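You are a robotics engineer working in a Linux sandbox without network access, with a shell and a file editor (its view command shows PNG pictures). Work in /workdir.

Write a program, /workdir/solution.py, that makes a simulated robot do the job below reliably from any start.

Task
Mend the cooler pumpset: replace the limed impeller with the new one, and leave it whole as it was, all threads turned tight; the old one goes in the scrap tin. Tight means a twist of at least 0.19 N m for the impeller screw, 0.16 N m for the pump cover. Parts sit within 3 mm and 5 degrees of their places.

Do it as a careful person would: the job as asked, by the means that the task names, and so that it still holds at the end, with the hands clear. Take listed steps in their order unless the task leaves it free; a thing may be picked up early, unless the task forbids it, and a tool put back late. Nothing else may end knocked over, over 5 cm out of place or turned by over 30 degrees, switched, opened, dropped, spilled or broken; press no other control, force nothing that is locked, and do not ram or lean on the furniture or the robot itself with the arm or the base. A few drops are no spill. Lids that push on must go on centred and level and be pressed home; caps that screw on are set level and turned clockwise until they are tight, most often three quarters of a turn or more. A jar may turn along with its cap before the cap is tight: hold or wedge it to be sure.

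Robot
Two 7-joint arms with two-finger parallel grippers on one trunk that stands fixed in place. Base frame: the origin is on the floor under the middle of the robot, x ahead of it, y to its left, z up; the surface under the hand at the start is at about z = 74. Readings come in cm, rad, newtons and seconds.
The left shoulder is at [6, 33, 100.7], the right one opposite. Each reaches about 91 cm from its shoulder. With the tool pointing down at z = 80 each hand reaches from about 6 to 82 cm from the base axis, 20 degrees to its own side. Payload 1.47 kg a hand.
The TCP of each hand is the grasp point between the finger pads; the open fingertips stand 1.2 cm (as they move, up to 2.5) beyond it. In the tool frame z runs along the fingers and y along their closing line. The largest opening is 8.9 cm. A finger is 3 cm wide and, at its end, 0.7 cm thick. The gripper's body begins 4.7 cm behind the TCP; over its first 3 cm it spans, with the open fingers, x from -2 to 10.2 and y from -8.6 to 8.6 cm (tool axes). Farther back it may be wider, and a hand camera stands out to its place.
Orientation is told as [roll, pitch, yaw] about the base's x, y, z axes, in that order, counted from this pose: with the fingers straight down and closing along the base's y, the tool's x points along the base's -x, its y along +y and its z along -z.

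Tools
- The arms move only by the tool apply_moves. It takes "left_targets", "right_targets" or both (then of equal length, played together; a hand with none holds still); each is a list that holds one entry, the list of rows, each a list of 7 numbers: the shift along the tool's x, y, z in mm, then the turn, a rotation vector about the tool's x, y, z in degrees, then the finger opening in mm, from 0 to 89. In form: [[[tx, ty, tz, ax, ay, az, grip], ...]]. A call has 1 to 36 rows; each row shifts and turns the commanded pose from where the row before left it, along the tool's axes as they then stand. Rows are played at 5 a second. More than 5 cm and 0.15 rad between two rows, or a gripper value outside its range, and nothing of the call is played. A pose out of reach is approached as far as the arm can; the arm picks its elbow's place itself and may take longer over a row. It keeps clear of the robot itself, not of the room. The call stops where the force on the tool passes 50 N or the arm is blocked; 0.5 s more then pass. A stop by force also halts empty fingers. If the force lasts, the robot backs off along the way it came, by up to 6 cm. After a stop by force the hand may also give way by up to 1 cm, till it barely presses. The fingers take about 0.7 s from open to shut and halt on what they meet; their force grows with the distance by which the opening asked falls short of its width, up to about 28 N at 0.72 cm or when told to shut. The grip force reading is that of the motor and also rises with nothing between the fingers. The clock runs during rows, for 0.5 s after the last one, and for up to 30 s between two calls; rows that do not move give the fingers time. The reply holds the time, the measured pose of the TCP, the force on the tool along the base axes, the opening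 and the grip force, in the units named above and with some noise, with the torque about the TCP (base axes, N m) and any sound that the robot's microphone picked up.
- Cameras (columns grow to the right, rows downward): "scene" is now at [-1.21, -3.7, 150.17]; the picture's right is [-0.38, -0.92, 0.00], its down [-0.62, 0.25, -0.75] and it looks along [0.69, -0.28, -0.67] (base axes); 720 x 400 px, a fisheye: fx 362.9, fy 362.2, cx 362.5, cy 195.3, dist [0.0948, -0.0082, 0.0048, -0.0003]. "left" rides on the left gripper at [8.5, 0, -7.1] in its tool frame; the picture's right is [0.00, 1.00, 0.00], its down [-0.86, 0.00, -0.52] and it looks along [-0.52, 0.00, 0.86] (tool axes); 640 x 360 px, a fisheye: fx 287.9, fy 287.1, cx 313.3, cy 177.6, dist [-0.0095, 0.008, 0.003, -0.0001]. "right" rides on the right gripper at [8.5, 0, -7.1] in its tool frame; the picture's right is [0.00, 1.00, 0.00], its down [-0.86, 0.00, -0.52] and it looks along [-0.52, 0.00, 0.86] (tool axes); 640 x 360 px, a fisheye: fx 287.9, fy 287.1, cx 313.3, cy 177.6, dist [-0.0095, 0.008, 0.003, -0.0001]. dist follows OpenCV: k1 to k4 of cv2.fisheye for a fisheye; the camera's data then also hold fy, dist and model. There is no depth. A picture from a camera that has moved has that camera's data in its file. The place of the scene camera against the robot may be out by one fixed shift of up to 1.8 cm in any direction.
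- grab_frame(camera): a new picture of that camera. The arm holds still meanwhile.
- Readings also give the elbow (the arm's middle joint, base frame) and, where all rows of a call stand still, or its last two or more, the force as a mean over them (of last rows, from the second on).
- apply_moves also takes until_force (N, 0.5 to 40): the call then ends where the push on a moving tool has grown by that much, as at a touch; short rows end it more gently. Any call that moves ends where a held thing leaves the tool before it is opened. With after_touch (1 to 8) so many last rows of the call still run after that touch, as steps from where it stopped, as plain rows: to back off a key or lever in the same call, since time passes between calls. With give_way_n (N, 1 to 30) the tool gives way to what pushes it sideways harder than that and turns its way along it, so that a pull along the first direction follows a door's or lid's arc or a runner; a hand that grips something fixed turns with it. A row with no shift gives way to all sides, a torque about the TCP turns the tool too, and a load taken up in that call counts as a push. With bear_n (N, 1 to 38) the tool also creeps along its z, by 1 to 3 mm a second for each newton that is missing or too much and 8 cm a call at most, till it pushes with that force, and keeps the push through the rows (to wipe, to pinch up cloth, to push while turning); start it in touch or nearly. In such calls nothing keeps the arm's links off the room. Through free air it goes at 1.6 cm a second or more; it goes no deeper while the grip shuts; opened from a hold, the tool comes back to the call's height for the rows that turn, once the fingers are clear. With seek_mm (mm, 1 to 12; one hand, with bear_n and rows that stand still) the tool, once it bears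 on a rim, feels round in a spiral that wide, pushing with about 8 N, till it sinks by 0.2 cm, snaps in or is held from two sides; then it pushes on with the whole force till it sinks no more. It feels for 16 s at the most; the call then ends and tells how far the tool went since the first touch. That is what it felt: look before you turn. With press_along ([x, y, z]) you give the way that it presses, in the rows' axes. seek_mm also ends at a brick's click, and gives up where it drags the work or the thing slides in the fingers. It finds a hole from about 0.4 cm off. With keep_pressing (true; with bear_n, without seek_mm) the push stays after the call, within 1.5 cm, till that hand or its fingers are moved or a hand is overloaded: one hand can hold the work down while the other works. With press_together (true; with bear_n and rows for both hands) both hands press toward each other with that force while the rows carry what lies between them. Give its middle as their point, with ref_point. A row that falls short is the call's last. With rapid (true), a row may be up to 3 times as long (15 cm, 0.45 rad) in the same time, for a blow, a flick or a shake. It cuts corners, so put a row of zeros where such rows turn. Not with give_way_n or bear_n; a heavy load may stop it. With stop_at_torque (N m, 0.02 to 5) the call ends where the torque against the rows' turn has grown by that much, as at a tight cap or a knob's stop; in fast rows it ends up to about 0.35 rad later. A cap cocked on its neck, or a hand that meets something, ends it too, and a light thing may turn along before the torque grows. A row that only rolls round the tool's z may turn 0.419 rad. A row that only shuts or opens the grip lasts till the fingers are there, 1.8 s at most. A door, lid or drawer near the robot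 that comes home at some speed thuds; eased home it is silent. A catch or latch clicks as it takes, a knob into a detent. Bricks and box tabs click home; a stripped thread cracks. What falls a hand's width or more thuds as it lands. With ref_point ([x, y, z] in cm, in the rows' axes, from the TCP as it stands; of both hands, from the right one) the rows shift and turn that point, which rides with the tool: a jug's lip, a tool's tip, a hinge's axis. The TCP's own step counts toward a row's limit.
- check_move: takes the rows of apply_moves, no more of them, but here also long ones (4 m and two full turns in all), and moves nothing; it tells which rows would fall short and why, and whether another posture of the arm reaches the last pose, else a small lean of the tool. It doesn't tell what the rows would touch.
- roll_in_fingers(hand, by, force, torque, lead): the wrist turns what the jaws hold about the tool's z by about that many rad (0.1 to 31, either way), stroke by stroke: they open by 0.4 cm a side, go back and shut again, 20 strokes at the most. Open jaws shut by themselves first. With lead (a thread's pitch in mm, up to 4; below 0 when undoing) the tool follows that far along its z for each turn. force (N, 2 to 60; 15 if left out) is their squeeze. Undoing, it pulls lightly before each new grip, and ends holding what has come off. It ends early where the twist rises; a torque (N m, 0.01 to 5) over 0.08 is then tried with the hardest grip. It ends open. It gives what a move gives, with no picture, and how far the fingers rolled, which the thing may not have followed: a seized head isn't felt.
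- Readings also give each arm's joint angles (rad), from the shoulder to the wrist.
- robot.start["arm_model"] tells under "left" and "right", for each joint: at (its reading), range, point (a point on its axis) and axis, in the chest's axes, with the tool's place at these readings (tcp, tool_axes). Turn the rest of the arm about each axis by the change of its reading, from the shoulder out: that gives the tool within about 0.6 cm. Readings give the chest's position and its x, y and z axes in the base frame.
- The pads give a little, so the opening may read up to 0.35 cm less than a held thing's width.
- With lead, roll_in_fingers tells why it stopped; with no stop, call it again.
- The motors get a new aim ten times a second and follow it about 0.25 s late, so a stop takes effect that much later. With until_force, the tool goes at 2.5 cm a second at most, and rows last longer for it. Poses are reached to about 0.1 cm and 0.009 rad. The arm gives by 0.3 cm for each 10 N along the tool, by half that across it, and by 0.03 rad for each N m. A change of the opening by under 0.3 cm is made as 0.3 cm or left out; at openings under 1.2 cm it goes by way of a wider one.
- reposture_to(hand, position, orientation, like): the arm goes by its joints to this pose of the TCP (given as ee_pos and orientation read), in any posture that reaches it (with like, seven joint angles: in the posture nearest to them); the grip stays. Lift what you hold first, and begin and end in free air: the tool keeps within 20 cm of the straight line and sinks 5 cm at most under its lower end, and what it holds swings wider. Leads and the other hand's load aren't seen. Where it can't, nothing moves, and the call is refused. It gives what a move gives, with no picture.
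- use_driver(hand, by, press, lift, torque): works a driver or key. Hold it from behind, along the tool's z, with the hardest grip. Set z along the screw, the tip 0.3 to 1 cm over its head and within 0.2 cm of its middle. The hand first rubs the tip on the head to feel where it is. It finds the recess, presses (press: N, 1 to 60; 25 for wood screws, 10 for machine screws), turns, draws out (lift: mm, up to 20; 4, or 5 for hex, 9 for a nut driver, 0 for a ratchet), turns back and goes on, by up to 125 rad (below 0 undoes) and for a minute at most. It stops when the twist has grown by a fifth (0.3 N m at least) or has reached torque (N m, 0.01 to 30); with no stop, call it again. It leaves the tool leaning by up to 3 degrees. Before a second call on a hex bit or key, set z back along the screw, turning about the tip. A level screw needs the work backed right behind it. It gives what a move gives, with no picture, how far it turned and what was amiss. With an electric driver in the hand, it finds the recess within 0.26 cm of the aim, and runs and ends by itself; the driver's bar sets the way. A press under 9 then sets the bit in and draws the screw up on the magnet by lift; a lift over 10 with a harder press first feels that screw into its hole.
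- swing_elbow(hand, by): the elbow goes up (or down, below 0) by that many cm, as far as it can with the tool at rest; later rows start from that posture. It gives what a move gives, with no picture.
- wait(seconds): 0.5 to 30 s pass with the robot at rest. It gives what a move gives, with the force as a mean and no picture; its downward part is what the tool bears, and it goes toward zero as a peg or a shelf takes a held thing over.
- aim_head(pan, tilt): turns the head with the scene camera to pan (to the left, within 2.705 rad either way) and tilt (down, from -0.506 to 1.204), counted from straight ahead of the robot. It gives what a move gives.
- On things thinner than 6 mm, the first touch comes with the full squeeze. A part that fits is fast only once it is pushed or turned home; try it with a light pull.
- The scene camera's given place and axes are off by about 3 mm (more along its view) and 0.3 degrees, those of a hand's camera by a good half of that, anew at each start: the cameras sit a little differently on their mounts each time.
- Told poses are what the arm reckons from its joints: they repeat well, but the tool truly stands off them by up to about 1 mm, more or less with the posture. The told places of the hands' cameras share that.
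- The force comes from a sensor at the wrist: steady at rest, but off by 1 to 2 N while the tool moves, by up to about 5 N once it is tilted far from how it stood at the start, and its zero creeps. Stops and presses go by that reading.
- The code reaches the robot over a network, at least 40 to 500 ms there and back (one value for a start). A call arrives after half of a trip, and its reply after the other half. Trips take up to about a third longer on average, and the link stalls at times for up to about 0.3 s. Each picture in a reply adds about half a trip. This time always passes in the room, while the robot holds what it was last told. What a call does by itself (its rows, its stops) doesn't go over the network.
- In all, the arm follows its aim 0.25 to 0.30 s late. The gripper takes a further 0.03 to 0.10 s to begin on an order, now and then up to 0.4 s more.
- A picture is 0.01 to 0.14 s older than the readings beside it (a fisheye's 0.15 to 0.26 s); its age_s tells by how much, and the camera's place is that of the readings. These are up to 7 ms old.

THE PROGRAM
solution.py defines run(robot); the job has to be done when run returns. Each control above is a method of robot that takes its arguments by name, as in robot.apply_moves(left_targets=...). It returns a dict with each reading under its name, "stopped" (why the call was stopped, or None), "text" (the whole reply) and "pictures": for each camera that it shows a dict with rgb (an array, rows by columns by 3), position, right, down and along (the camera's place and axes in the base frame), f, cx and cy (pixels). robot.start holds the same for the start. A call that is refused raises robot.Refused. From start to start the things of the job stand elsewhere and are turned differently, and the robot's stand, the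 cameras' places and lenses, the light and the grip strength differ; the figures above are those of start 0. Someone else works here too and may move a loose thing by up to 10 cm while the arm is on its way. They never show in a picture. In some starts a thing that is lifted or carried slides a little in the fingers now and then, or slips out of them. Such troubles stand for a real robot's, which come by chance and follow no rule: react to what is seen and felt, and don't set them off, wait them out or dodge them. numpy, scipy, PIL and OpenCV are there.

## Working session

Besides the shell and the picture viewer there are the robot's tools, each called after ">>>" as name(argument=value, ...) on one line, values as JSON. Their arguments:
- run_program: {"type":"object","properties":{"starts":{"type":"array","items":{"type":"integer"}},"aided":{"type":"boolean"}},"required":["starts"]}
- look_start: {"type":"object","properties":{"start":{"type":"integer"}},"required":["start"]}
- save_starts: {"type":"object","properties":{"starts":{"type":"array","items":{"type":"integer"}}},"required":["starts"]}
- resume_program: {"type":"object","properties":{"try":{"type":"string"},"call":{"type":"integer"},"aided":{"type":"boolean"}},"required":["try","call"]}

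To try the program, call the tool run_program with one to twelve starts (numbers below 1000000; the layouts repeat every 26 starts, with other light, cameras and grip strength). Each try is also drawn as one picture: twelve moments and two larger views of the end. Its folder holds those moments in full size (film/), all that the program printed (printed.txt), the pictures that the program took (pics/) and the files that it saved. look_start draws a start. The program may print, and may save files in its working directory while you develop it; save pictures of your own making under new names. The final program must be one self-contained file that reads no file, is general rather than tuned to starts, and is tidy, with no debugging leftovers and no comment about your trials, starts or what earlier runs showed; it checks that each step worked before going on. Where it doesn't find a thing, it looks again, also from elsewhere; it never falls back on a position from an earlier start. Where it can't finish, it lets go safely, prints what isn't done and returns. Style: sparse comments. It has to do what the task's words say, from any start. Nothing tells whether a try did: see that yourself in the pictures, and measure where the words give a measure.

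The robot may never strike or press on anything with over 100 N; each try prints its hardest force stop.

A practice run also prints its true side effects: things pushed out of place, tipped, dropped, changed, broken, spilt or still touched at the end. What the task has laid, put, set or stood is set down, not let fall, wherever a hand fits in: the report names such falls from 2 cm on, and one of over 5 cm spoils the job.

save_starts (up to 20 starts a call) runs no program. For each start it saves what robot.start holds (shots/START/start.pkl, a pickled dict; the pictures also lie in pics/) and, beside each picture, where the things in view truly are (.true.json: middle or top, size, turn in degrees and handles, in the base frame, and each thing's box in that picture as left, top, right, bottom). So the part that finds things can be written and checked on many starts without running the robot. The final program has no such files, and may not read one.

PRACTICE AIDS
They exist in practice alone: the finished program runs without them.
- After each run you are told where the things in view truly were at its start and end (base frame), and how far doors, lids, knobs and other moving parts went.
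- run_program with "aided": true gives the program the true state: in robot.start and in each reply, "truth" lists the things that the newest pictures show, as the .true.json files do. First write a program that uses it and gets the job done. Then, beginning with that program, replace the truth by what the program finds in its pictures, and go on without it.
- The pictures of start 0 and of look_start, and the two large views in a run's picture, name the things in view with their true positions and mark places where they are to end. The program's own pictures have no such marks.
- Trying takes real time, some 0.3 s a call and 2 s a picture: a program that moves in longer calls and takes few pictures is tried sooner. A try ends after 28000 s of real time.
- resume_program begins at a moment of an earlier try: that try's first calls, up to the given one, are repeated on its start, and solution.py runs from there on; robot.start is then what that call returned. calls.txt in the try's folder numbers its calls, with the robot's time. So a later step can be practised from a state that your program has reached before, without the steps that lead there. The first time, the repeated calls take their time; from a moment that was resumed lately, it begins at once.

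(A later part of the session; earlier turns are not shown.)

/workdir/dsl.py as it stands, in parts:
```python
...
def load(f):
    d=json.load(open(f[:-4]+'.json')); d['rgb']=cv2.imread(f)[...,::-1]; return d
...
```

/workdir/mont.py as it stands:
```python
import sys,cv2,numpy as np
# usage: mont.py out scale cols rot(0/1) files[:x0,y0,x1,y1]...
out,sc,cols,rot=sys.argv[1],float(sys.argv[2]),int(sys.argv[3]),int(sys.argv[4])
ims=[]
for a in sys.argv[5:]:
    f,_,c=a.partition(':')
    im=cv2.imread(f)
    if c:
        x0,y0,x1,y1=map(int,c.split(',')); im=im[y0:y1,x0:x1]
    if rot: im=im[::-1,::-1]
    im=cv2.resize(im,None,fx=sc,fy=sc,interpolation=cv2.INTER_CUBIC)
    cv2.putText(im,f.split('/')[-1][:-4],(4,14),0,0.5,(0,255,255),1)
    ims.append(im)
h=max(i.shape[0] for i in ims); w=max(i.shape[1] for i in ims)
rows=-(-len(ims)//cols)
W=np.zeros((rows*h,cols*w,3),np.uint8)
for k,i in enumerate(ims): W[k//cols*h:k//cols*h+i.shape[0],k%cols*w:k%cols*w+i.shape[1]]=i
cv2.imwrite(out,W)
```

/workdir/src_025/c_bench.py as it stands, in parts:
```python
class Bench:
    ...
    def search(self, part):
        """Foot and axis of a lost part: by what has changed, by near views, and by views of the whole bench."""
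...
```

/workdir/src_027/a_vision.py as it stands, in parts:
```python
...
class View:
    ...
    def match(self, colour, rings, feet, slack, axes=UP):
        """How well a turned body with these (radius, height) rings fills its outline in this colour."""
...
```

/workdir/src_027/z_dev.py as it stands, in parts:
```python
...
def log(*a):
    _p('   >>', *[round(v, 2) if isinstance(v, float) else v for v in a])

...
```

View /workdir/v/a.png

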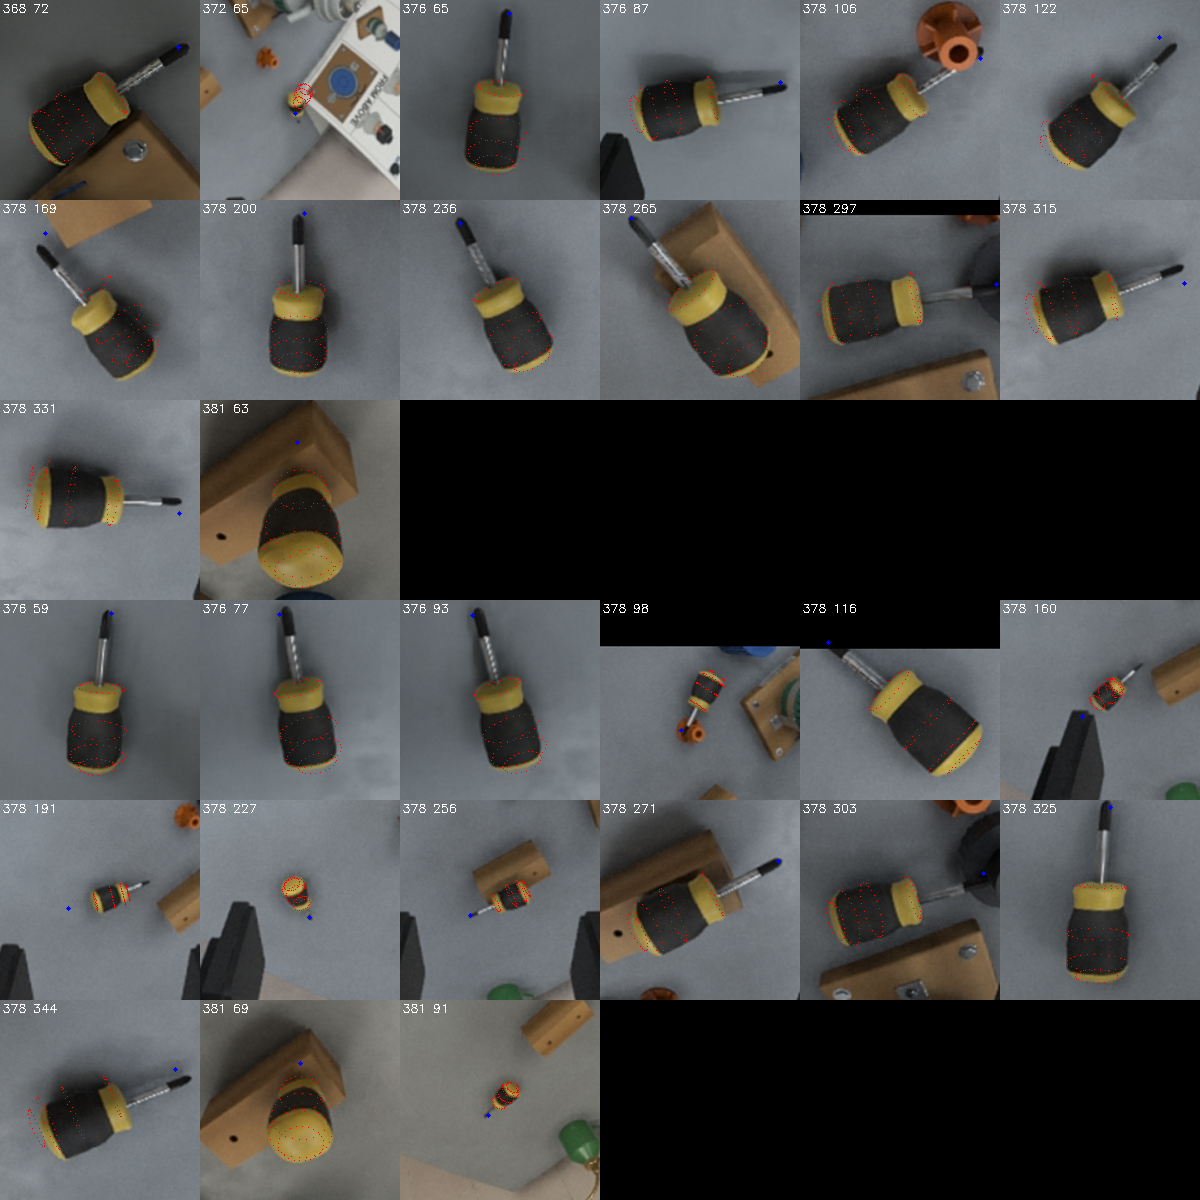

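>>> resume_program(try="027_start364", call=350, aided=true)

```text
start 364: the program ran to its end; ended at 958 s after 13 calls; force stops 0; side effects: none; picture: runs/028_start364/film.png
truly, at the start (base frame, cm): new impeller middle [43.8, -19.0, 75.4], turned -116.0 degrees; pump cover middle [65.0, -5.0, 90.6], turned -90.0 degrees; pump strainer middle [65.0, -5.0, 91.3], turned -90.0 degrees; kpump scrap top [58.9, 13.1, 74.4], turned -75.0 degrees; stubby screwdriver middle [69.0, -31.6, 79.5], turned 90.0 degrees; scrap tin middle [58.9, 13.1, 75.6], turned -75.0 degrees
truly, at the end (base frame, cm): new impeller middle [44.0, 4.1, 75.4], turned -120.0 degrees; pump cover middle [50.1, -8.0, 75.9], turned 53.0 degrees; pump strainer middle [56.1, -22.0, 77.8], turned -148.0 degrees; kpump scrap top [58.9, 13.1, 74.4], turned -75.0 degrees; stubby screwdriver middle [74.5, -6.0, 74.9], turned -136.0 degrees; scrap tin middle [58.9, 13.1, 75.6], turned -75.0 degrees; leaflet middle [96.0, 19.2, 87.3], turned -86.0 degrees
start {'right_ee_pos': [73.19, -0.37, 80.56], 'right_orientation': [0.197, 0.124, -2.737], 'right_force': [23.8, 14.0, -8.1], 'right_torque': [-1.03, 1.42, -0.24], 'right_elbow': [31.6, -18.51, 105.49], 'right_joint angles': [0.52, 1.232, -0.021, 0.604, -0.202, 1.211, 0.183]}
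wait {'right_ee_pos': [66.57, 1.73, 80.1], 'right_orientation': [0.031, -0.135, -2.069], 'right_force': [0.5, 2.4, -0.3], 'right_torque': [-0.29, 0.12, -0.06], 'right_elbow': [31.31, -17.29, 101.99], 'right_joint angles': [0.538, 1.351, 0.098, 0.347, -0.188, 1.546, -0.497]}
None {'right_ee_pos': [66.44, 1.78, 80.09], 'right_orientation': [0.024, -0.135, -2.061], 'right_force': [6.3, 7.0, -1.9], 'right_torque': [-0.63, 0.61, 0.16], 'right_elbow': [31.29, -17.31, 101.9], 'right_joint angles': [0.538, 1.354, 0.099, 0.34, -0.187, 1.553, -0.506]}
None {'right_ee_pos': [65.96, 1.75, 80.14], 'right_orientation': [0.017, -0.154, -2.051], 'right_force': [11.0, 12.4, -2.9], 'right_torque': [-1.08, 1.04, 0.34], 'right_elbow': [31.19, -17.3, 102.87], 'right_joint angles': [0.538, 1.321, 0.099, 0.398, -0.188, 1.55, -0.508]}
None {'right_ee_pos': [65.88, 1.72, 80.16], 'right_orientation': [0.019, -0.155, -2.054], 'right_force': [-1.4, 6.5, -2.1], 'right_torque': [-0.62, -0.09, -0.2], 'right_elbow': [31.2, -17.3, 103.2], 'right_joint angles': [0.539, 1.311, 0.096, 0.417, -0.187, 1.541, -0.503]}
None {'right_ee_pos': [66.55, 1.79, 80.4], 'right_orientation': [0.026, -0.131, -2.063], 'right_force': [6.2, 7.5, -2.7], 'right_torque': [-0.67, 0.59, 0.18], 'right_elbow': [31.3, -17.59, 103.6], 'right_joint angles': [0.531, 1.297, 0.101, 0.438, -0.185, 1.511, -0.497]}
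```

```bash
cd /workdir; P=runs/028_start364; cat $P/log.txt | cut -c1-400; ls $P/pics $P/film; tail -15 $P/calls.txt | cut -c1-250
```

```text
1 grab_frame {'camera': 'right'}
        T new impeller [44.0, 4.1, 75.4] tilt 0 yaw -120.0 
        T pump cover [50.1, -8.0, 75.9] tilt 0 yaw 53.0 
        T pump strainer [56.1, -22.0, 77.8] tilt 0 yaw -148.0 
        T stubby screwdriver [74.5, -6.0, 74.9] tilt 166 yaw -136.0 
        T scrap tin [58.9, 13.1, 75.6] tilt 0 yaw -75.0 
        T leaflet [96.0, 19.2, 87.3] tilt 0 yaw -86.0 
2 t944.9 R aim_head {'pan': 0.0, 'tilt': 0.8} [66.72, 1.79, 80.06] [   1.6   -7.2 -118.4] F [0.3, 1.2, -1.2] Tz -0.04 w 0.0 J 0.5 1.3 0.1 0.4 -0.2 1.5 -0.5 
3 grab_frame {'camera': 'scene'}
4 t949.9 L r20  [60.0, 27.98, 95.87] [  0.4  40.1 100.5] F [0.4, 0.9, -1.0] Tz -0.03 w 0.0 J -0.1 0.2 -0.1 1.9 0.8 1.2 -1.9 
5 grab_frame {'camera': 'left'}
6 t952.3 L r7  [75.51, 24.02, 95.96] [-11.1  38.7  70.9] F [0.3, 0.7, -1.1] Tz -0.01 w 0.0 J -0.1 1.0 0.0 0.6 0.7 1.6 -2.0 
7 grab_frame {'camera': 'left'}
8 t954.3 L wait {'seconds': 1} [75.53, 24.01, 95.95] [-11.1  38.7  70.9] F [0.5, 0.4, -1.4] Tz -0.04 w 0.0 J -0.1 1.0 0.0 0.6 0.7 1.6 -2.0 
9 t955.3 R r1  [66.44, 1.78, 80.09] [   1.4   -7.7 -118.1] F [6.3, 7.0, -1.9] Tz 0.16 w 0.0 J 0.5 1.4 0.1 0.3 -0.2 1.6 -0.5 
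10 t956.2 R r1  [65.96, 1.75, 80.14] [   1.    -8.8 -117.5] F [11.0, 12.4, -2.9] Tz 0.34 w 0.0 J 0.5 1.3 0.1 0.4 -0.2 1.6 -0.5 
11 t957.1 R r1  [65.88, 1.72, 80.16] [   1.1   -8.9 -117.7] F [-1.4, 6.5, -2.1] Tz -0.2 w 0.0 J 0.5 1.3 0.1 0.4 -0.2 1.5 -0.5 
12 t958.0 R r1  [66.55, 1.79, 80.4] [   1.5   -7.5 -118.2] F [6.2, 7.5, -2.7] Tz 0.18 w 0.0 J 0.5 1.3 0.1 0.4 -0.2 1.5 -0.5 
13 grab_frame {'camera': 'left'}
runs/028_start364/film:
00_0s.png
01_38s.png
02_79s.png
03_107s.png
04_158s.png
05_227s.png
06_324s.png
07_451s.png
08_627s.png
09_751s.png
10_881s.png
11_958s.png

runs/028_start364/pics:
405_right.json
405_right.png
407_scene.json
407_scene.png
409_left.json
409_left.png
411_left.json
411_left.png
417_left.json
417_left.png
349 939.1 s apply_moves
350 940.4 s apply_moves
351 943.0 s grab_frame
352 944.9 s aim_head
353 945.0 s grab_frame
354 949.9 s apply_moves
355 950.0 s grab_frame
356 952.3 s apply_moves
357 952.5 s grab_frame
358 954.3 s wait
359 955.3 s apply_moves
360 956.2 s apply_moves
361 957.1 s apply_moves
362 958.0 s apply_moves
363 958.2 s grab_frame
```

View /workdir/runs/028_start364/film.png

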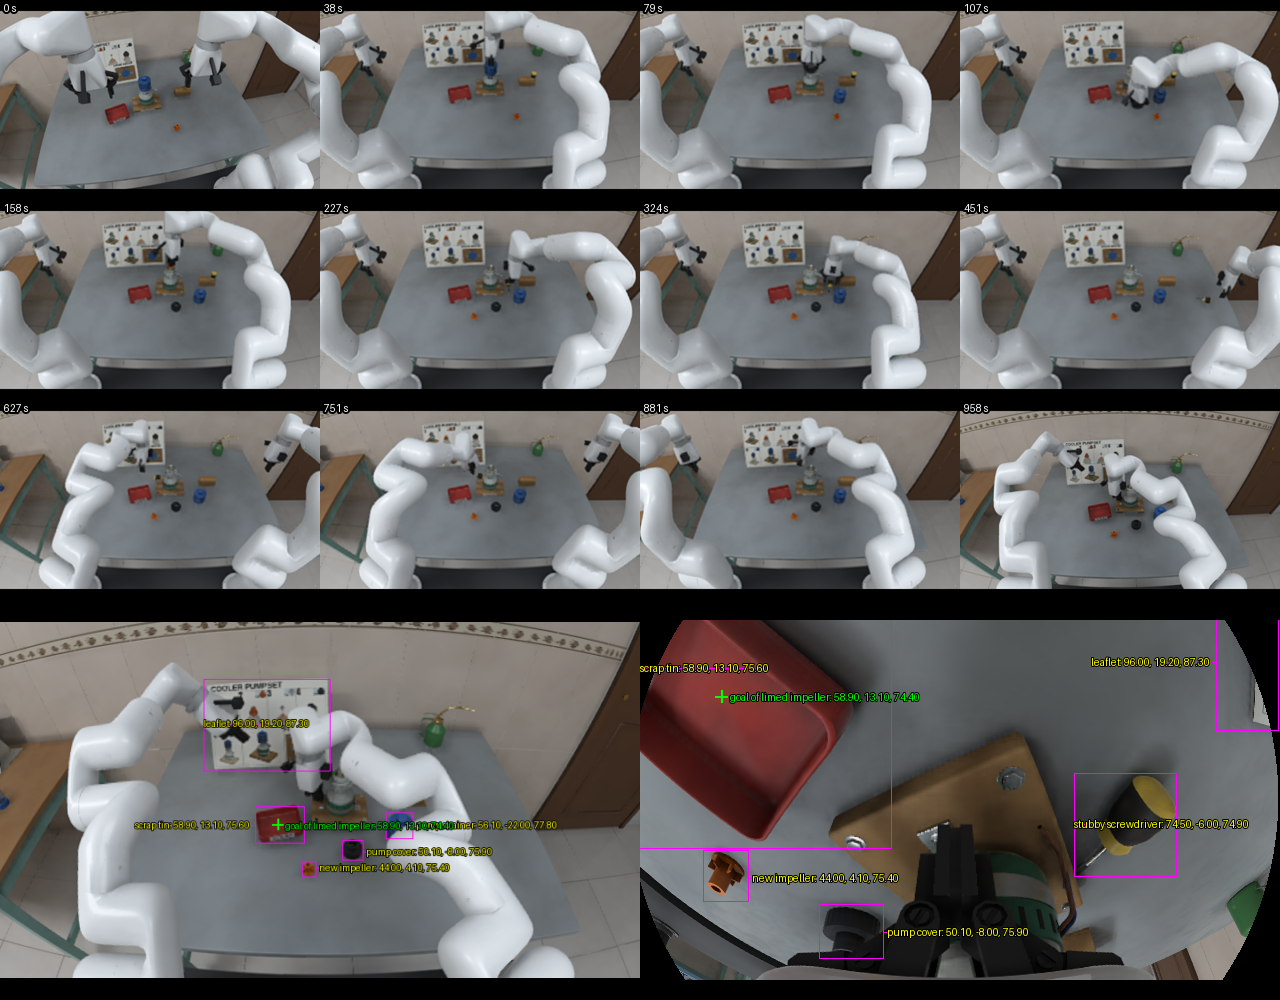

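```bash
cd /workdir && P=runs/028_start364; python3 mont.py v/a.png 1 2 0 $P/pics/405_right.png $P/pics/407_scene.png $P/pics/409_left.png $P/pics/411_left.png; python3 - <<E
import json
for n in ('405_right','409_left'):
    d=json.load(open('$P/pics/%s.json'%n)); print({k:d[k] for k in d if k in('position','along','right','down')})
E
```

```text
{'position': [71.58, 9.86, 86.51], 'right': [0.8643, -0.5029, 0.0159], 'down': [-0.4053, -0.6771, 0.6142], 'along': [-0.2982, -0.5373, -0.7889]}
{'position': [60.42, 26.1, 106.67], 'right': [-0.9836, -0.1803, 0.0041], 'down': [-0.1787, 0.9714, -0.1564], 'along': [0.0243, -0.1546, -0.9877]}
```

View /workdir/v/a.png

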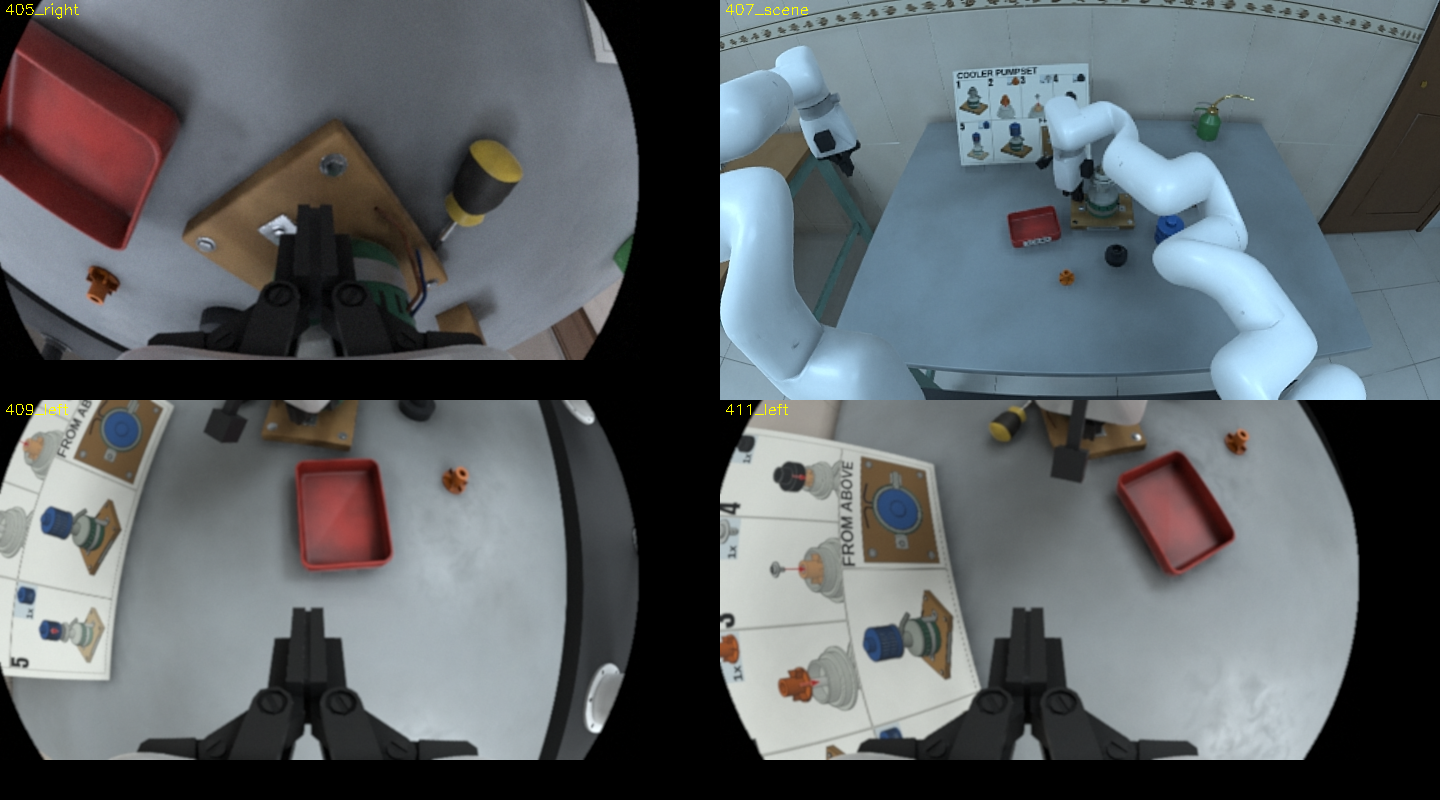

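```bash
cd /workdir && grep -n -A8 '^241 ' runs/027_start378/log.txt | cut -c1-420; grep -h "passed its limit" runs/02[1-7]*/log.txt | cut -c1-230 | awk '{print}' | head -40; grep -l "passed its limit" runs/02[1-7]*/log.txt
```

```text
475:241 t479.5 R r36  [44.08, -0.23, 88.59] [ -70.3   -0.9 -146.4] F [0.8, -4.6, 2.5] Tz -0.28 w 3.56 J -0.7 1.1 1.2 2.0 0.2 1.0 -0.3 
476-        T stubby screwdriver [43.3, 2.6, 87.2] tilt 138 yaw 104.0 rel [0.94 0.35 3.09]
477-242 t482.0 R r10  [44.69, 0.36, 82.79] [  3.9  62.7 -52.6] F [-0.1, -3.6, 8.5] Tz -0.23 w 3.56 J -0.8 1.4 1.3 2.0 -0.4 0.9 -1.6 stopped in row 10 (right hand): the force on the tool passed its limit at 62 N (the readings are from after the stop) stops so far: 1, the hardest at 62 N
478-        T pump strainer [50.8, -7.8, 77.8] tilt 0 yaw -131.0 
479-        T stubby screwdriver [43.2, 3.2, 82.1] tilt 58 yaw 118.0 rel [0.84 0.33 3.15]
480-   >> TROUBLE the right arm did not get where it should
481-   >> route right screwdriver 2 [45.  0. 83.] [ 69. -32.  89.] [87, 87, 87, 87, 87, 87, 89, 90, 89, 90, 90, 90, 91, 90, 89, 86, 87, 87, 87, 88, 89, 89, 89]
482-243 t490.2 R r36  [61.99, -28.21, 87.97] [ -2.2 -20.  115.1] F [0.1, -1.3, -0.5] Tz -0.02 w 3.56 J -0.6 0.6 0.7 1.7 -0.0 1.1 1.2  stops so far: 1, the hardest at 62 N
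483-        T pump strainer [50.9, -7.9, 77.8] tilt 0 yaw -131.0 
54 t203.1 R use_driver {'by': -2.44, 'press': 10, 'lift': 4} [65.12, -10.73, 101.65] [   0.6   -0.3 -153.9] F [-0.2, 0.3, 1.0] Tz 0.0 w 3.12 J 0.0 0.7 0.6 1.1 -0.4 1.5 0.1 the force on the tool passed its limit at 50 N (the readin
   >> TROUBLE the screwdriver stopped: the force on the tool passed its limit at 50 N (the readings are from after the stop); the commanded pose is now the measured one
201 t632.6 R r16  [38.76, 14.11, 82.31] [  0.1  -0.3 157.8] F [0.3, -0.1, 1.9] Tz 0.0 w 3.05 J 0.9 0.5 0.1 1.8 -0.1 0.9 1.4 stopped in row 15 (right hand): the force on the tool passed its limit at 50 N (the readings are from afte
210 t581.7 R r1  [51.18, -27.45, 76.98] [  0.    0.  107.4] F [-1.1, 0.2, 0.1] Tz -0.01 w 1.2 J 0.1 0.3 0.1 2.3 -0.0 0.5 1.4 stopped in row 1 (right hand): the force on the tool passed its limit at 50 N (the readings are from afte
261 t691.9 R r14  [57.32, -9.31, 81.97] [   0.     0.  -145.9] F [-0.7, -0.3, -0.2] Tz 0.0 w 2.97 J 0.2 0.5 0.3 1.8 -0.2 0.8 -0.0 stopped in row 14 (right hand): the force on the tool passed its limit at 50 N (the readings are fro
284 t742.5 R r14  [57.29, -9.19, 83.5] [  -0.1    0.2 -126.6] F [-0.6, 0.6, -0.2] Tz 0.01 w 3.05 J 0.1 0.5 0.3 1.8 -0.2 0.9 -0.4 stopped in row 13 (right hand): the force on the tool passed its limit at 50 N (the readings are from
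145 t348.3 R r30  [72.04, 3.52, 80.8] [ -10.1   12.1 -130.2] F [108.1, 43.1, 46.9] Tz 1.71 w 5.37 J 0.4 1.4 0.2 0.3 0.0 1.3 -0.5 stopped in row 4 (right hand): the force on the tool passed its limit at 152 N (the readings are from
146 t349.9 R r30  [70.7, 3.62, 82.54] [ -12.8   10.8 -129.4] F [100.5, 27.6, 56.9] Tz 2.0 w 5.37 J 0.4 1.3 0.2 0.4 0.0 1.4 -0.5 stopped in row 4 (right hand): the force on the tool passed its limit at 146 N (the readings are from 
191 t593.8 R r2  [50.0, -9.91, 79.47] [ -0.1   0.1 132.5] F [-0.3, 0.5, -0.4] Tz 0.01 w 1.32 J 0.1 0.4 0.4 2.1 -0.2 0.7 1.5 stopped in row 1 (right hand): the force on the tool passed its limit at 50 N (the readings are from after
117 t371.2 R r36  [59.33, -6.61, 89.48] [   9.8   66.7 -104.3] F [-1.8, 1.1, 2.1] Tz 0.01 w 5.64 J 0.2 0.3 0.1 2.2 1.9 0.8 -2.5 stopped in row 36 (right hand): the force on the tool passed its limit at 51 N (the readings are from 
124 t393.7 R r27  [60.05, -5.27, 89.29] [ -0.2 -14.9 -91.6] F [-0.6, -0.1, 3.0] Tz 0.03 w 5.74 J 0.5 0.7 0.0 1.3 -0.2 1.3 -0.9 stopped in row 25 (right hand): the force on the tool passed its limit at 50 N (the readings are from a
55 t149.6 L r22  [61.95, 15.84, 85.45] [  0.3 -24.3  99.7] F [-0.5, 0.2, -0.2] Tz -0.02 w 8.88 J 0.3 0.7 0.2 1.4 -0.5 1.4 -0.8 stopped in row 22 (left hand): the force on the tool passed its limit at 50 N (the readings are from af
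85 t206.6 R r18  [63.37, -0.73, 97.91] [  -0.8    2.5 -142.7] F [0.3, -0.8, 0.0] Tz 0.0 w 8.88 J 0.0 0.9 1.0 1.0 -0.7 1.5 0.2 stopped in row 9 (right hand): the force on the tool passed its limit at 56 N (the readings are from aft
242 t822.7 L r23  [56.76, -0.04, 82.39] [  0.4  39.6 -90.4] F [0.2, 0.0, 0.2] Tz 0.02 w 4.29 J 0.9 1.1 -0.3 0.8 -0.3 1.7 2.3 stopped in row 3 (left hand): the force on the tool passed its limit at 50 N (the readings are from after
289 t962.9 R r18  [66.41, -6.64, 82.32] [-10.3 -24.5 114. ] F [-12.2, -1.6, 4.1] Tz 0.07 w 2.89 J 0.2 0.7 0.2 1.5 0.5 0.8 1.2 stopped in row 2 (right hand): the force on the tool passed its limit at 54 N (the readings are from aft
133 t376.0 R r2  [52.1, 4.05, 79.31] [  0.2   0.  -51. ] F [-0.2, 0.3, -0.2] Tz -0.01 w 1.52 J 0.1 0.8 0.8 1.7 -0.6 0.9 -1.2 stopped in row 1 (right hand): the force on the tool passed its limit at 50 N (the readings are from afte
134 t377.1 R r1  [52.1, 4.02, 79.42] [  0.5   0.1 -51. ] F [0.2, 0.3, 1.6] Tz -0.01 w 0.89 J 0.1 0.8 0.8 1.7 -0.6 0.9 -1.2 stopped in row 1 (right hand): the force on the tool passed its limit at 50 N (the readings are from after 
351 t943.5 R r8  [65.67, 1.69, 80.02] [   1.1   -9.5 -117.7] F [1.3, 3.1, -0.7] Tz -0.08 w 0.0 J 0.5 1.3 0.1 0.4 -0.2 1.6 -0.5 stopped in row 1 (right hand): the force on the tool passed its limit at 128 N (the readings are from a
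367 t905.3 R r10  [49.45, 1.32, 79.78] [  0.5   0.2 -51.6] F [1.0, 0.3, 6.7] Tz 0.0 w 0.79 J 0.1 0.6 0.6 1.9 -0.5 0.8 -1.3 stopped in row 7 (right hand): the force on the tool passed its limit at 50 N (the readings are from after 
242 t482.0 R r10  [44.69, 0.36, 82.79] [  3.9  62.7 -52.6] F [-0.1, -3.6, 8.5] Tz -0.23 w 3.56 J -0.8 1.4 1.3 2.0 -0.4 0.9 -1.6 stopped in row 10 (right hand): the force on the tool passed its limit at 62 N (the readings are from 
runs/021_start267/log.txt
runs/022_start290/log.txt
runs/022_start310/log.txt
runs/023_start347/log.txt
runs/023_start351/log.txt
runs/023_start359/log.txt
runs/024_start2/log.txt
runs/026_start378/log.txt
runs/026_start384/log.txt
runs/026_start389/log.txt
runs/027_start364/log.txt
runs/027_start365/log.txt
runs/027_start378/log.txt
```

```bash
cd /workdir && f=$(grep -l "limit at 152" runs/02*/log.txt); echo $f; grep -n -B12 -A4 "limit at 152" $f | grep -v " T " | cut -c1-260; echo; grep -B14 "limit at 62" runs/027_start378/log.txt | grep -v " T " | cut -c1-200 | head -5; python3 - <<'E'
import re,glob,numpy as np
# smallest elbow angles in nominal runs
for f in sorted(glob.glob('runs/021_start*/log.txt')):
    L=[l for l in open(f) if re.match(r'\d+ t',l)]
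    r=[]
    for l in L:
        j=re.search(r' J (\S+) (\S+) (\S+) (\S+)',l)
        if j and float(j.group(4))<0.85: r.append((float(j.group(4)),l.split()[0],'uf' if 'until' in l else ''))
    print(f,len(L),sorted(r)[:8])
E
```

```text
runs/023_start347/log.txt
249-139 t339.6 R r15 {'until_force': 3.0} [73.06, 5.34, 80.89] [  -0.6   19.6 -106.1] F [7.3, 4.8, -2.1] Tz -0.01 w 5.37 J 0.3 1.2 0.3 0.7 -0.0 1.0 -0.9 stopped in row 6 (right hand): TOUCH
250-140 t340.9 R r12 {'until_force': 3.0} [72.94, 5.32, 80.73] [  -1.3   18.9 -106.4] F [15.2, 8.6, -3.7] Tz 0.07 w 5.37 J 0.4 1.3 0.3 0.6 -0.0 1.1 -0.9 stopped in row 3 (right hand): TOUCH
251-141 t343.5 R r11 {'until_force': 3.0} [72.72, 3.6, 80.07] [  -5.5   12.6 -122. ] F [125.9, 89.7, -40.6] Tz -2.62 w 5.37 J 0.4 1.3 0.3 0.5 -0.0 1.2 -0.6 stopped in row 2 (right hand): TOUCH
252-142 t344.2 R r9 {'until_force': 3.0} [72.77, 2.08, 80.36] [  -3.6    8.2 -131.3] F [128.5, 60.4, -38.3] Tz -2.32 w 5.37 J 0.4 1.4 0.2 0.3 -0.1 1.3 -0.4 stopped in row 1 (right hand): the arm was blocked (hand on something outside) stops so far: 1
253-   >> TROUBLE the fingers met something above the fallen screwdriver
254-   >> route right None 2 [73.  5. 80.] [ 55. -54. 102.] [95, 97, 97, 97, 97, 97, 97, 95, 90, 89, 89, 90, 91, 92, 92, 93, 94, 95, 96, 97, 98, 99, 100, 101, 102]
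255-143 t345.2 R r32  [72.66, 2.35, 80.35] [  -5.1    8.9 -130.7] F [130.0, 63.2, -42.4] Tz -1.95 w 5.37 J 0.4 1.4 0.2 0.4 -0.1 1.3 -0.4  right hand out of reach, approached as far as the arm can: row 1 (row 1: the arm is stretched; short by 2.0 cm and 0.017 r
256-   >> TROUBLE the right arm did not get where it should
257-   >> route right None 2 [73.  2. 80.] [ 55. -54. 102.] [97, 97, 98, 97, 97, 97, 96, 90, 88, 88, 89, 90, 91, 92, 93, 94, 95, 96, 97, 98, 99, 100, 101, 102]
258-144 t346.8 R r32  [72.61, 2.88, 80.46] [  -6.9   11.2 -129.4] F [117.9, 24.6, 38.0] Tz 0.4 w 5.37 J 0.4 1.3 0.2 0.4 0.0 1.3 -0.5 stopped in row 5 (right hand): the arm was blocked (hand on something outside) stops so far: 2
259-   >> TROUBLE the right arm did not get where it should
260-   >> route right None 0 [73.  3. 80.] [ 55. -54. 102.] [97, 97, 97, 97, 97, 95, 91, 89, 88, 89, 90, 91, 92, 93, 94, 95, 96, 97, 98, 99, 100, 102]
261:145 t348.3 R r30  [72.04, 3.52, 80.8] [ -10.1   12.1 -130.2] F [108.1, 43.1, 46.9] Tz 1.71 w 5.37 J 0.4 1.4 0.2 0.3 0.0 1.3 -0.5 stopped in row 4 (right hand): the force on the tool passed its limit at 152 N (the readings are from after the stop) stops so 
262-   >> TROUBLE the right arm did not get where it should
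263-   >> route right None 0 [72.  4. 81.] [ 55. -54. 102.] [97, 97, 97, 97, 97, 97, 94, 89, 88, 89, 90, 91, 92, 93, 94, 95, 96, 97, 98, 99, 100, 102]
264-146 t349.9 R r30  [70.7, 3.62, 82.54] [ -12.8   10.8 -129.4] F [100.5, 27.6, 56.9] Tz 2.0 w 5.37 J 0.4 1.3 0.2 0.4 0.0 1.4 -0.5 stopped in row 4 (right hand): the force on the tool passed its limit at 146 N (the readings are from after the stop) stops so f
265-   >> TROUBLE the right arm did not get where it should

236 t465.7 R r36 {'until_force': 2.5} [69.93, -32.29, 87.18] [  0.1 -11.8  93.4] F [-0.2, -0.5, 0.4] Tz 0.01 w 3.56 J -0.4 0.8 0.5 1.3 -0.1 1.1 1.6 stopped in row 7 (right hand): TOUCH
237 t467.0 R r36 {'until_force': 2.5} [69.93, -32.29, 87.18] [  0.1 -11.8  93.4] F [-0.3, -0.5, 0.4] Tz 0.01 w 3.56 J -0.4 0.8 0.5 1.3 -0.1 1.1 1.6 stopped in row 3 (right hand): TOUCH
   >> hole screwdriver [ 0.98 -0.82  0.  ] 4.82
238 t468.0 R r2  [70.16, -31.97, 87.66] [  0.1 -11.8  93.4] F [-0.3, -0.7, -0.9] Tz 0.0 w 3.56 J -0.4 0.8 0.5 1.3 -0.1 1.2 1.6 
239 t470.0 R r36 {'until_force': 2.5} [70.16, -31.93, 87.18] [  0.1 -11.8  93.4] F [0.0, -0.6, 0.2] Tz 0.01 w 3.56 J -0.4 0.8 0.5 1.3 -0.1 1.1 1.6 stopped in row 7 (right hand): TOUCH
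runs/021_start260/log.txt 218 [(0.8, '55', ''), (0.8, '58', '')]
runs/021_start262/log.txt 219 [(0.7, '10', ''), (0.7, '21', 'uf'), (0.7, '210', ''), (0.7, '216', ''), (0.7, '217', 'uf'), (0.7, '218', ''), (0.8, '109', ''), (0.8, '12', '')]
runs/021_start264/log.txt 191 [(0.7, '70', ''), (0.8, '136', ''), (0.8, '176', ''), (0.8, '196', ''), (0.8, '52', ''), (0.8, '53', 'uf'), (0.8, '54', ''), (0.8, '67', '')]
runs/021_start267/log.txt 174 []
runs/021_start268/log.txt 231 [(0.7, '103', ''), (0.7, '105', ''), (0.7, '106', 'uf'), (0.7, '107', ''), (0.8, '244', ''), (0.8, '51', '')]
runs/021_start270/log.txt 160 [(0.6, '158', ''), (0.7, '156', ''), (0.7, '160', ''), (0.7, '56', ''), (0.8, '57', 'uf'), (0.8, '58', ''), (0.8, '74', ''), (0.8, '75', 'uf')]
runs/021_start273/log.txt 223 [(0.6, '112', ''), (0.6, '114', ''), (0.6, '115', 'uf'), (0.6, '116', ''), (0.8, '230', '')]
runs/021_start276/log.txt 279 [(0.7, '204', ''), (0.7, '234', ''), (0.7, '56', ''), (0.7, '59', ''), (0.8, '205', 'uf'), (0.8, '206', ''), (0.8, '219', ''), (0.8, '220', 'uf')]
runs/021_start277/log.txt 359 [(0.6, '404', ''), (0.7, '185', ''), (0.7, '241', ''), (0.7, '285', ''), (0.7, '291', ''), (0.7, '306', ''), (0.7, '318', ''), (0.7, '322', '')]
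runs/021_start279/log.txt 219 [(0.6, '226', ''), (0.7, '228', ''), (0.7, '229', 'uf'), (0.7, '230', ''), (0.7, '231', '')]
runs/021_start281/log.txt 235 []
runs/021_start283/log.txt 68 [(0.6, '55', ''), (0.7, '53', ''), (0.7, '57', '')]
```

```bash
cd /workdir && grep -h -B3 ">> hole" runs/021_start*/log.txt | grep -v " T " | cut -c1-170 | head -70; grep -h ">> hole screwdriver" runs/02[2-6]*/log.txt | awk '{print $4, $NF}' | sort | uniq -c | sort -rn | head -30
```

```text
61 t203.6 R r24 {'until_force': 6.0} [69.04, -31.9, 82.01] [  0.   -0.1 178.7] F [-0.2, -2.6, 1.1] Tz 0.01 w 3.12 J -0.3 0.7 0.4 1.5 -0.3 1.0 0.2 stopped in row 24 (right
   >> hole screwdriver 0 0.06
--
182 t529.4 R r3 {'bear_n': 5, 'seek_mm': 5, 'press_along': [0.0, 0.0, 1.0]} [69.03, -31.95, 82.02] [   0.3    0.7 -179.4] F [-0.2, 0.5, 0.0] Tz 0.01 w 3.12 J -0.1 0.7 0.1
183 t530.7 R r3 {'until_force': 6.0} [69.04, -31.96, 82.02] [   0.3    0.7 -179.4] F [-0.6, 0.1, 0.3] Tz 0.01 w 3.12 J -0.1 0.7 0.1 1.5 -0.1 0.9 0.1 stopped in row 3 (rig
   >> hole screwdriver 0 0.07
--
58 t165.4 R r11 {'until_force': 6.0} [69.1, -26.85, 81.91] [  0.1   0.2 179.2] F [-0.2, 0.1, 0.5] Tz 0.0 w 3.12 J -0.2 0.8 0.4 1.4 -0.4 1.0 0.3 stopped in row 11 (right h
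   >> hole screwdriver 0 -0.04
--
183 t483.4 R r11 {'until_force': 6.0} [69.17, -26.89, 81.94] [  0.1   0.  178.3] F [0.0, -1.4, 0.5] Tz 0.01 w 3.12 J 0.0 0.7 0.1 1.5 -0.1 1.0 0.2 stopped in row 11 (right
   >> hole screwdriver 0 -0.01
--
58 t205.2 R r24 {'until_force': 6.0} [69.13, -21.92, 81.92] [   0.     0.  -179.2] F [-0.1, -0.3, 0.4] Tz 0.0 w 3.13 J 0.1 0.7 0.2 1.4 -0.1 1.0 0.2 stopped in row 24 (rig
   >> hole screwdriver 0 -0.02
--
74 t277.0 R r11 {'until_force': 6.0} [69.2, -21.94, 81.99] [  0.    0.1 178.9] F [-0.1, -0.8, -0.1] Tz 0.0 w 3.09 J 0.1 0.7 0.1 1.4 -0.1 1.0 0.2 stopped in row 11 (right 
   >> hole screwdriver 0 0.04
--
60 t233.7 R r11 {'until_force': 6.0} [68.84, -36.95, 84.55] [  1.    0.9 180. ] F [0.2, 0.2, 0.5] Tz 0.0 w 3.12 J -0.3 0.7 0.4 1.5 -0.3 1.0 0.1 stopped in row 3 (right ha
   >> hole screwdriver 0 2.59
--
75 t302.0 R r24 {'until_force': 6.0} [69.01, -37.06, 81.63] [  -0.3    0.3 -175.3] F [-1.6, -0.1, 3.4] Tz -0.01 w 3.08 J -0.3 0.7 0.3 1.5 -0.2 1.0 -0.0  stops so far: 1, 
   >> hole screwdriver 0 -0.33
--
58 t184.8 R r12 {'until_force': 6.0} [69.03, -31.88, 82.0] [  0.    0.  179.1] F [-0.5, -1.1, 0.3] Tz 0.0 w 3.08 J -0.4 0.8 0.6 1.5 -0.5 1.0 0.3 stopped in row 12 (right 
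   >> hole screwdriver 0 0.05
--
181 t549.6 R r24 {'until_force': 6.0} [69.11, -31.86, 81.96] [   0.1    0.1 -176.2] F [1.0, -1.5, 0.3] Tz -0.02 w 3.11 J -0.2 0.7 0.3 1.5 -0.2 1.0 0.1 stopped in row 24 (
   >> hole screwdriver 0 0.01
--
64 t206.4 R r3 {'bear_n': 5, 'seek_mm': 5, 'press_along': [0.0, 0.0, 1.0]} [69.07, -21.8, 81.93] [   0.7    0.  -179.7] F [0.0, 0.3, 0.2] Tz 0.01 w 3.08 J 0.1 0.7 0.2 1.4
65 t207.6 R r2 {'until_force': 6.0} [69.08, -21.81, 81.93] [   0.7    0.  -179.7] F [-0.2, 0.4, 0.4] Tz 0.0 w 3.08 J 0.1 0.7 0.2 1.4 -0.1 1.0 0.3 stopped in row 2 (right 
   >> hole screwdriver 0 -0.02
--
62 t188.7 R r24 {'until_force': 6.0} [68.97, -36.84, 82.02] [  0.2  -0.2 179.6] F [-0.4, -2.8, 1.0] Tz 0.01 w 3.12 J -0.5 0.8 0.6 1.5 -0.5 1.0 0.2 stopped in row 24 (righ
   >> hole screwdriver 0 0.06
--
189 t570.2 R r24 {'until_force': 6.0} [69.0, -36.86, 82.0] [ -0.1  -0.1 176.6] F [0.7, -0.6, 0.1] Tz 0.01 w 3.12 J -0.2 0.7 0.1 1.5 -0.1 1.0 0.1 stopped in row 24 (right 
   >> hole screwdriver 0 0.04
--
62 t188.0 R r24 {'until_force': 6.0} [69.07, -22.06, 81.95] [  0.1  -0.1 178.9] F [-0.1, -0.2, 0.1] Tz 0.0 w 3.12 J 0.0 0.7 0.2 1.4 -0.2 1.0 0.3 stopped in row 24 (right 
   >> hole screwdriver 0 -0.0
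--
77 t288.2 R r24 {'until_force': 6.0} [69.05, -22.07, 81.94] [  0.2   0.1 179.4] F [0.5, -0.1, 0.6] Tz 0.0 w 3.12 J 0.1 0.7 0.2 1.4 -0.1 1.0 0.3 stopped in row 24 (right h
   >> hole screwdriver 0 -0.01
--
210 t698.2 R r24 {'until_force': 6.0} [69.22, -22.1, 81.91] [  0.1   0.  179. ] F [0.6, -0.3, -0.9] Tz 0.0 w 3.09 J 0.1 0.7 0.0 1.4 -0.0 1.0 0.2 stopped in row 24 (right 
   >> hole screwdriver 0 -0.04
--
225 t775.0 R r24 {'until_force': 6.0} [69.05, -22.04, 81.99] [   0.1    0.1 -179.5] F [0.2, -0.7, 0.2] Tz -0.01 w 3.12 J 0.2 0.7 -0.0 1.4 0.0 1.0 0.2 stopped in row 24 (r
   >> hole screwdriver 0 0.04
--
240 t848.0 R r24 {'until_force': 6.0} [69.0, -22.05, 81.95] [  0.    0.1 179.4] F [0.1, -0.5, 0.9] Tz 0.0 w 3.09 J 0.2 0.7 -0.0 1.4 0.0 1.0 0.2 stopped in row 24 (right h
   >> hole screwdriver 0 -0.0
--
59 t169.4 R r11 {'until_force': 6.0} [74.15, -41.89, 81.93] [  0.2   0.2 179.4] F [-0.4, -0.1, -0.4] Tz -0.01 w 3.13 J -0.3 1.0 0.3 1.1 -0.3 1.2 0.0 stopped in row 11 (ri
   >> hole screwdriver 0 -0.02
--
195 t552.6 R r3 {'bear_n': 5, 'seek_mm': 5, 'press_along': [0.0, 0.0, 1.0]} [74.18, -41.99, 81.91] [ -0.6   0.3 178.1] F [-1.3, 0.6, 1.3] Tz -0.02 w 3.08 J -0.2 0.9 0.1 1
196 t553.9 R r2 {'until_force': 6.0} [74.18, -41.99, 81.91] [ -0.6   0.3 178.1] F [-1.0, 0.5, 0.9] Tz -0.01 w 3.08 J -0.2 0.9 0.1 1.1 -0.0 1.1 -0.1 stopped in row 2 (righ
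   >> hole screwdriver 0 -0.04
--
61 t200.4 R r24 {'until_force': 6.0} [69.2, -37.04, 81.93] [  0.   -0.2 179.7] F [0.1, 0.7, -0.2] Tz 0.01 w 3.13 J -0.3 0.7 0.4 1.4 -0.3 1.0 0.1 stopped in row 24 (right 
   >> hole screwdriver 0 -0.02
--
184 t544.1 R r11 {'until_force': 6.0} [69.21, -37.08, 82.03] [  0.    0.3 179.2] F [0.2, 1.4, 0.0] Tz 0.02 w 3.13 J -0.2 0.7 0.2 1.5 -0.2 1.0 0.1 stopped in row 11 (right
   >> hole screwdriver 0 0.08
--
59 t187.3 R r3 {'bear_n': 5, 'seek_mm': 5, 'press_along': [0.0, 0.0, 1.0]} [68.78, -36.94, 81.92] [ -0.9   0.  178.6] F [4.2, 1.0, 3.1] Tz 0.0 w 3.08 J -0.4 0.8 0.5 1.5 -
      3 0 0.01
      3 0 -0.01
      2 0 0.06
      2 0 0.05
      2 0 0.02
      2 0 0.0
      2 0 -0.0
      1 0.6 4.54
      1 0.6 2.71
      1 0.6 0.63
      1 0.6 0.41
      1 0 4.57
      1 0 4.5
      1 0 4.45
      1 0 4.38
      1 0 2.34
      1 0 2.12
      1 0 1.84
      1 0 0.18
      1 0 0.14
      1 0 0.09
      1 0 0.04
      1 0 -0.3
      1 0 -0.19
      1 0 -0.06
      1 0 -0.04
      1 0 -0.03
      1 0 -0.02
      1 -0.6 2.63
```

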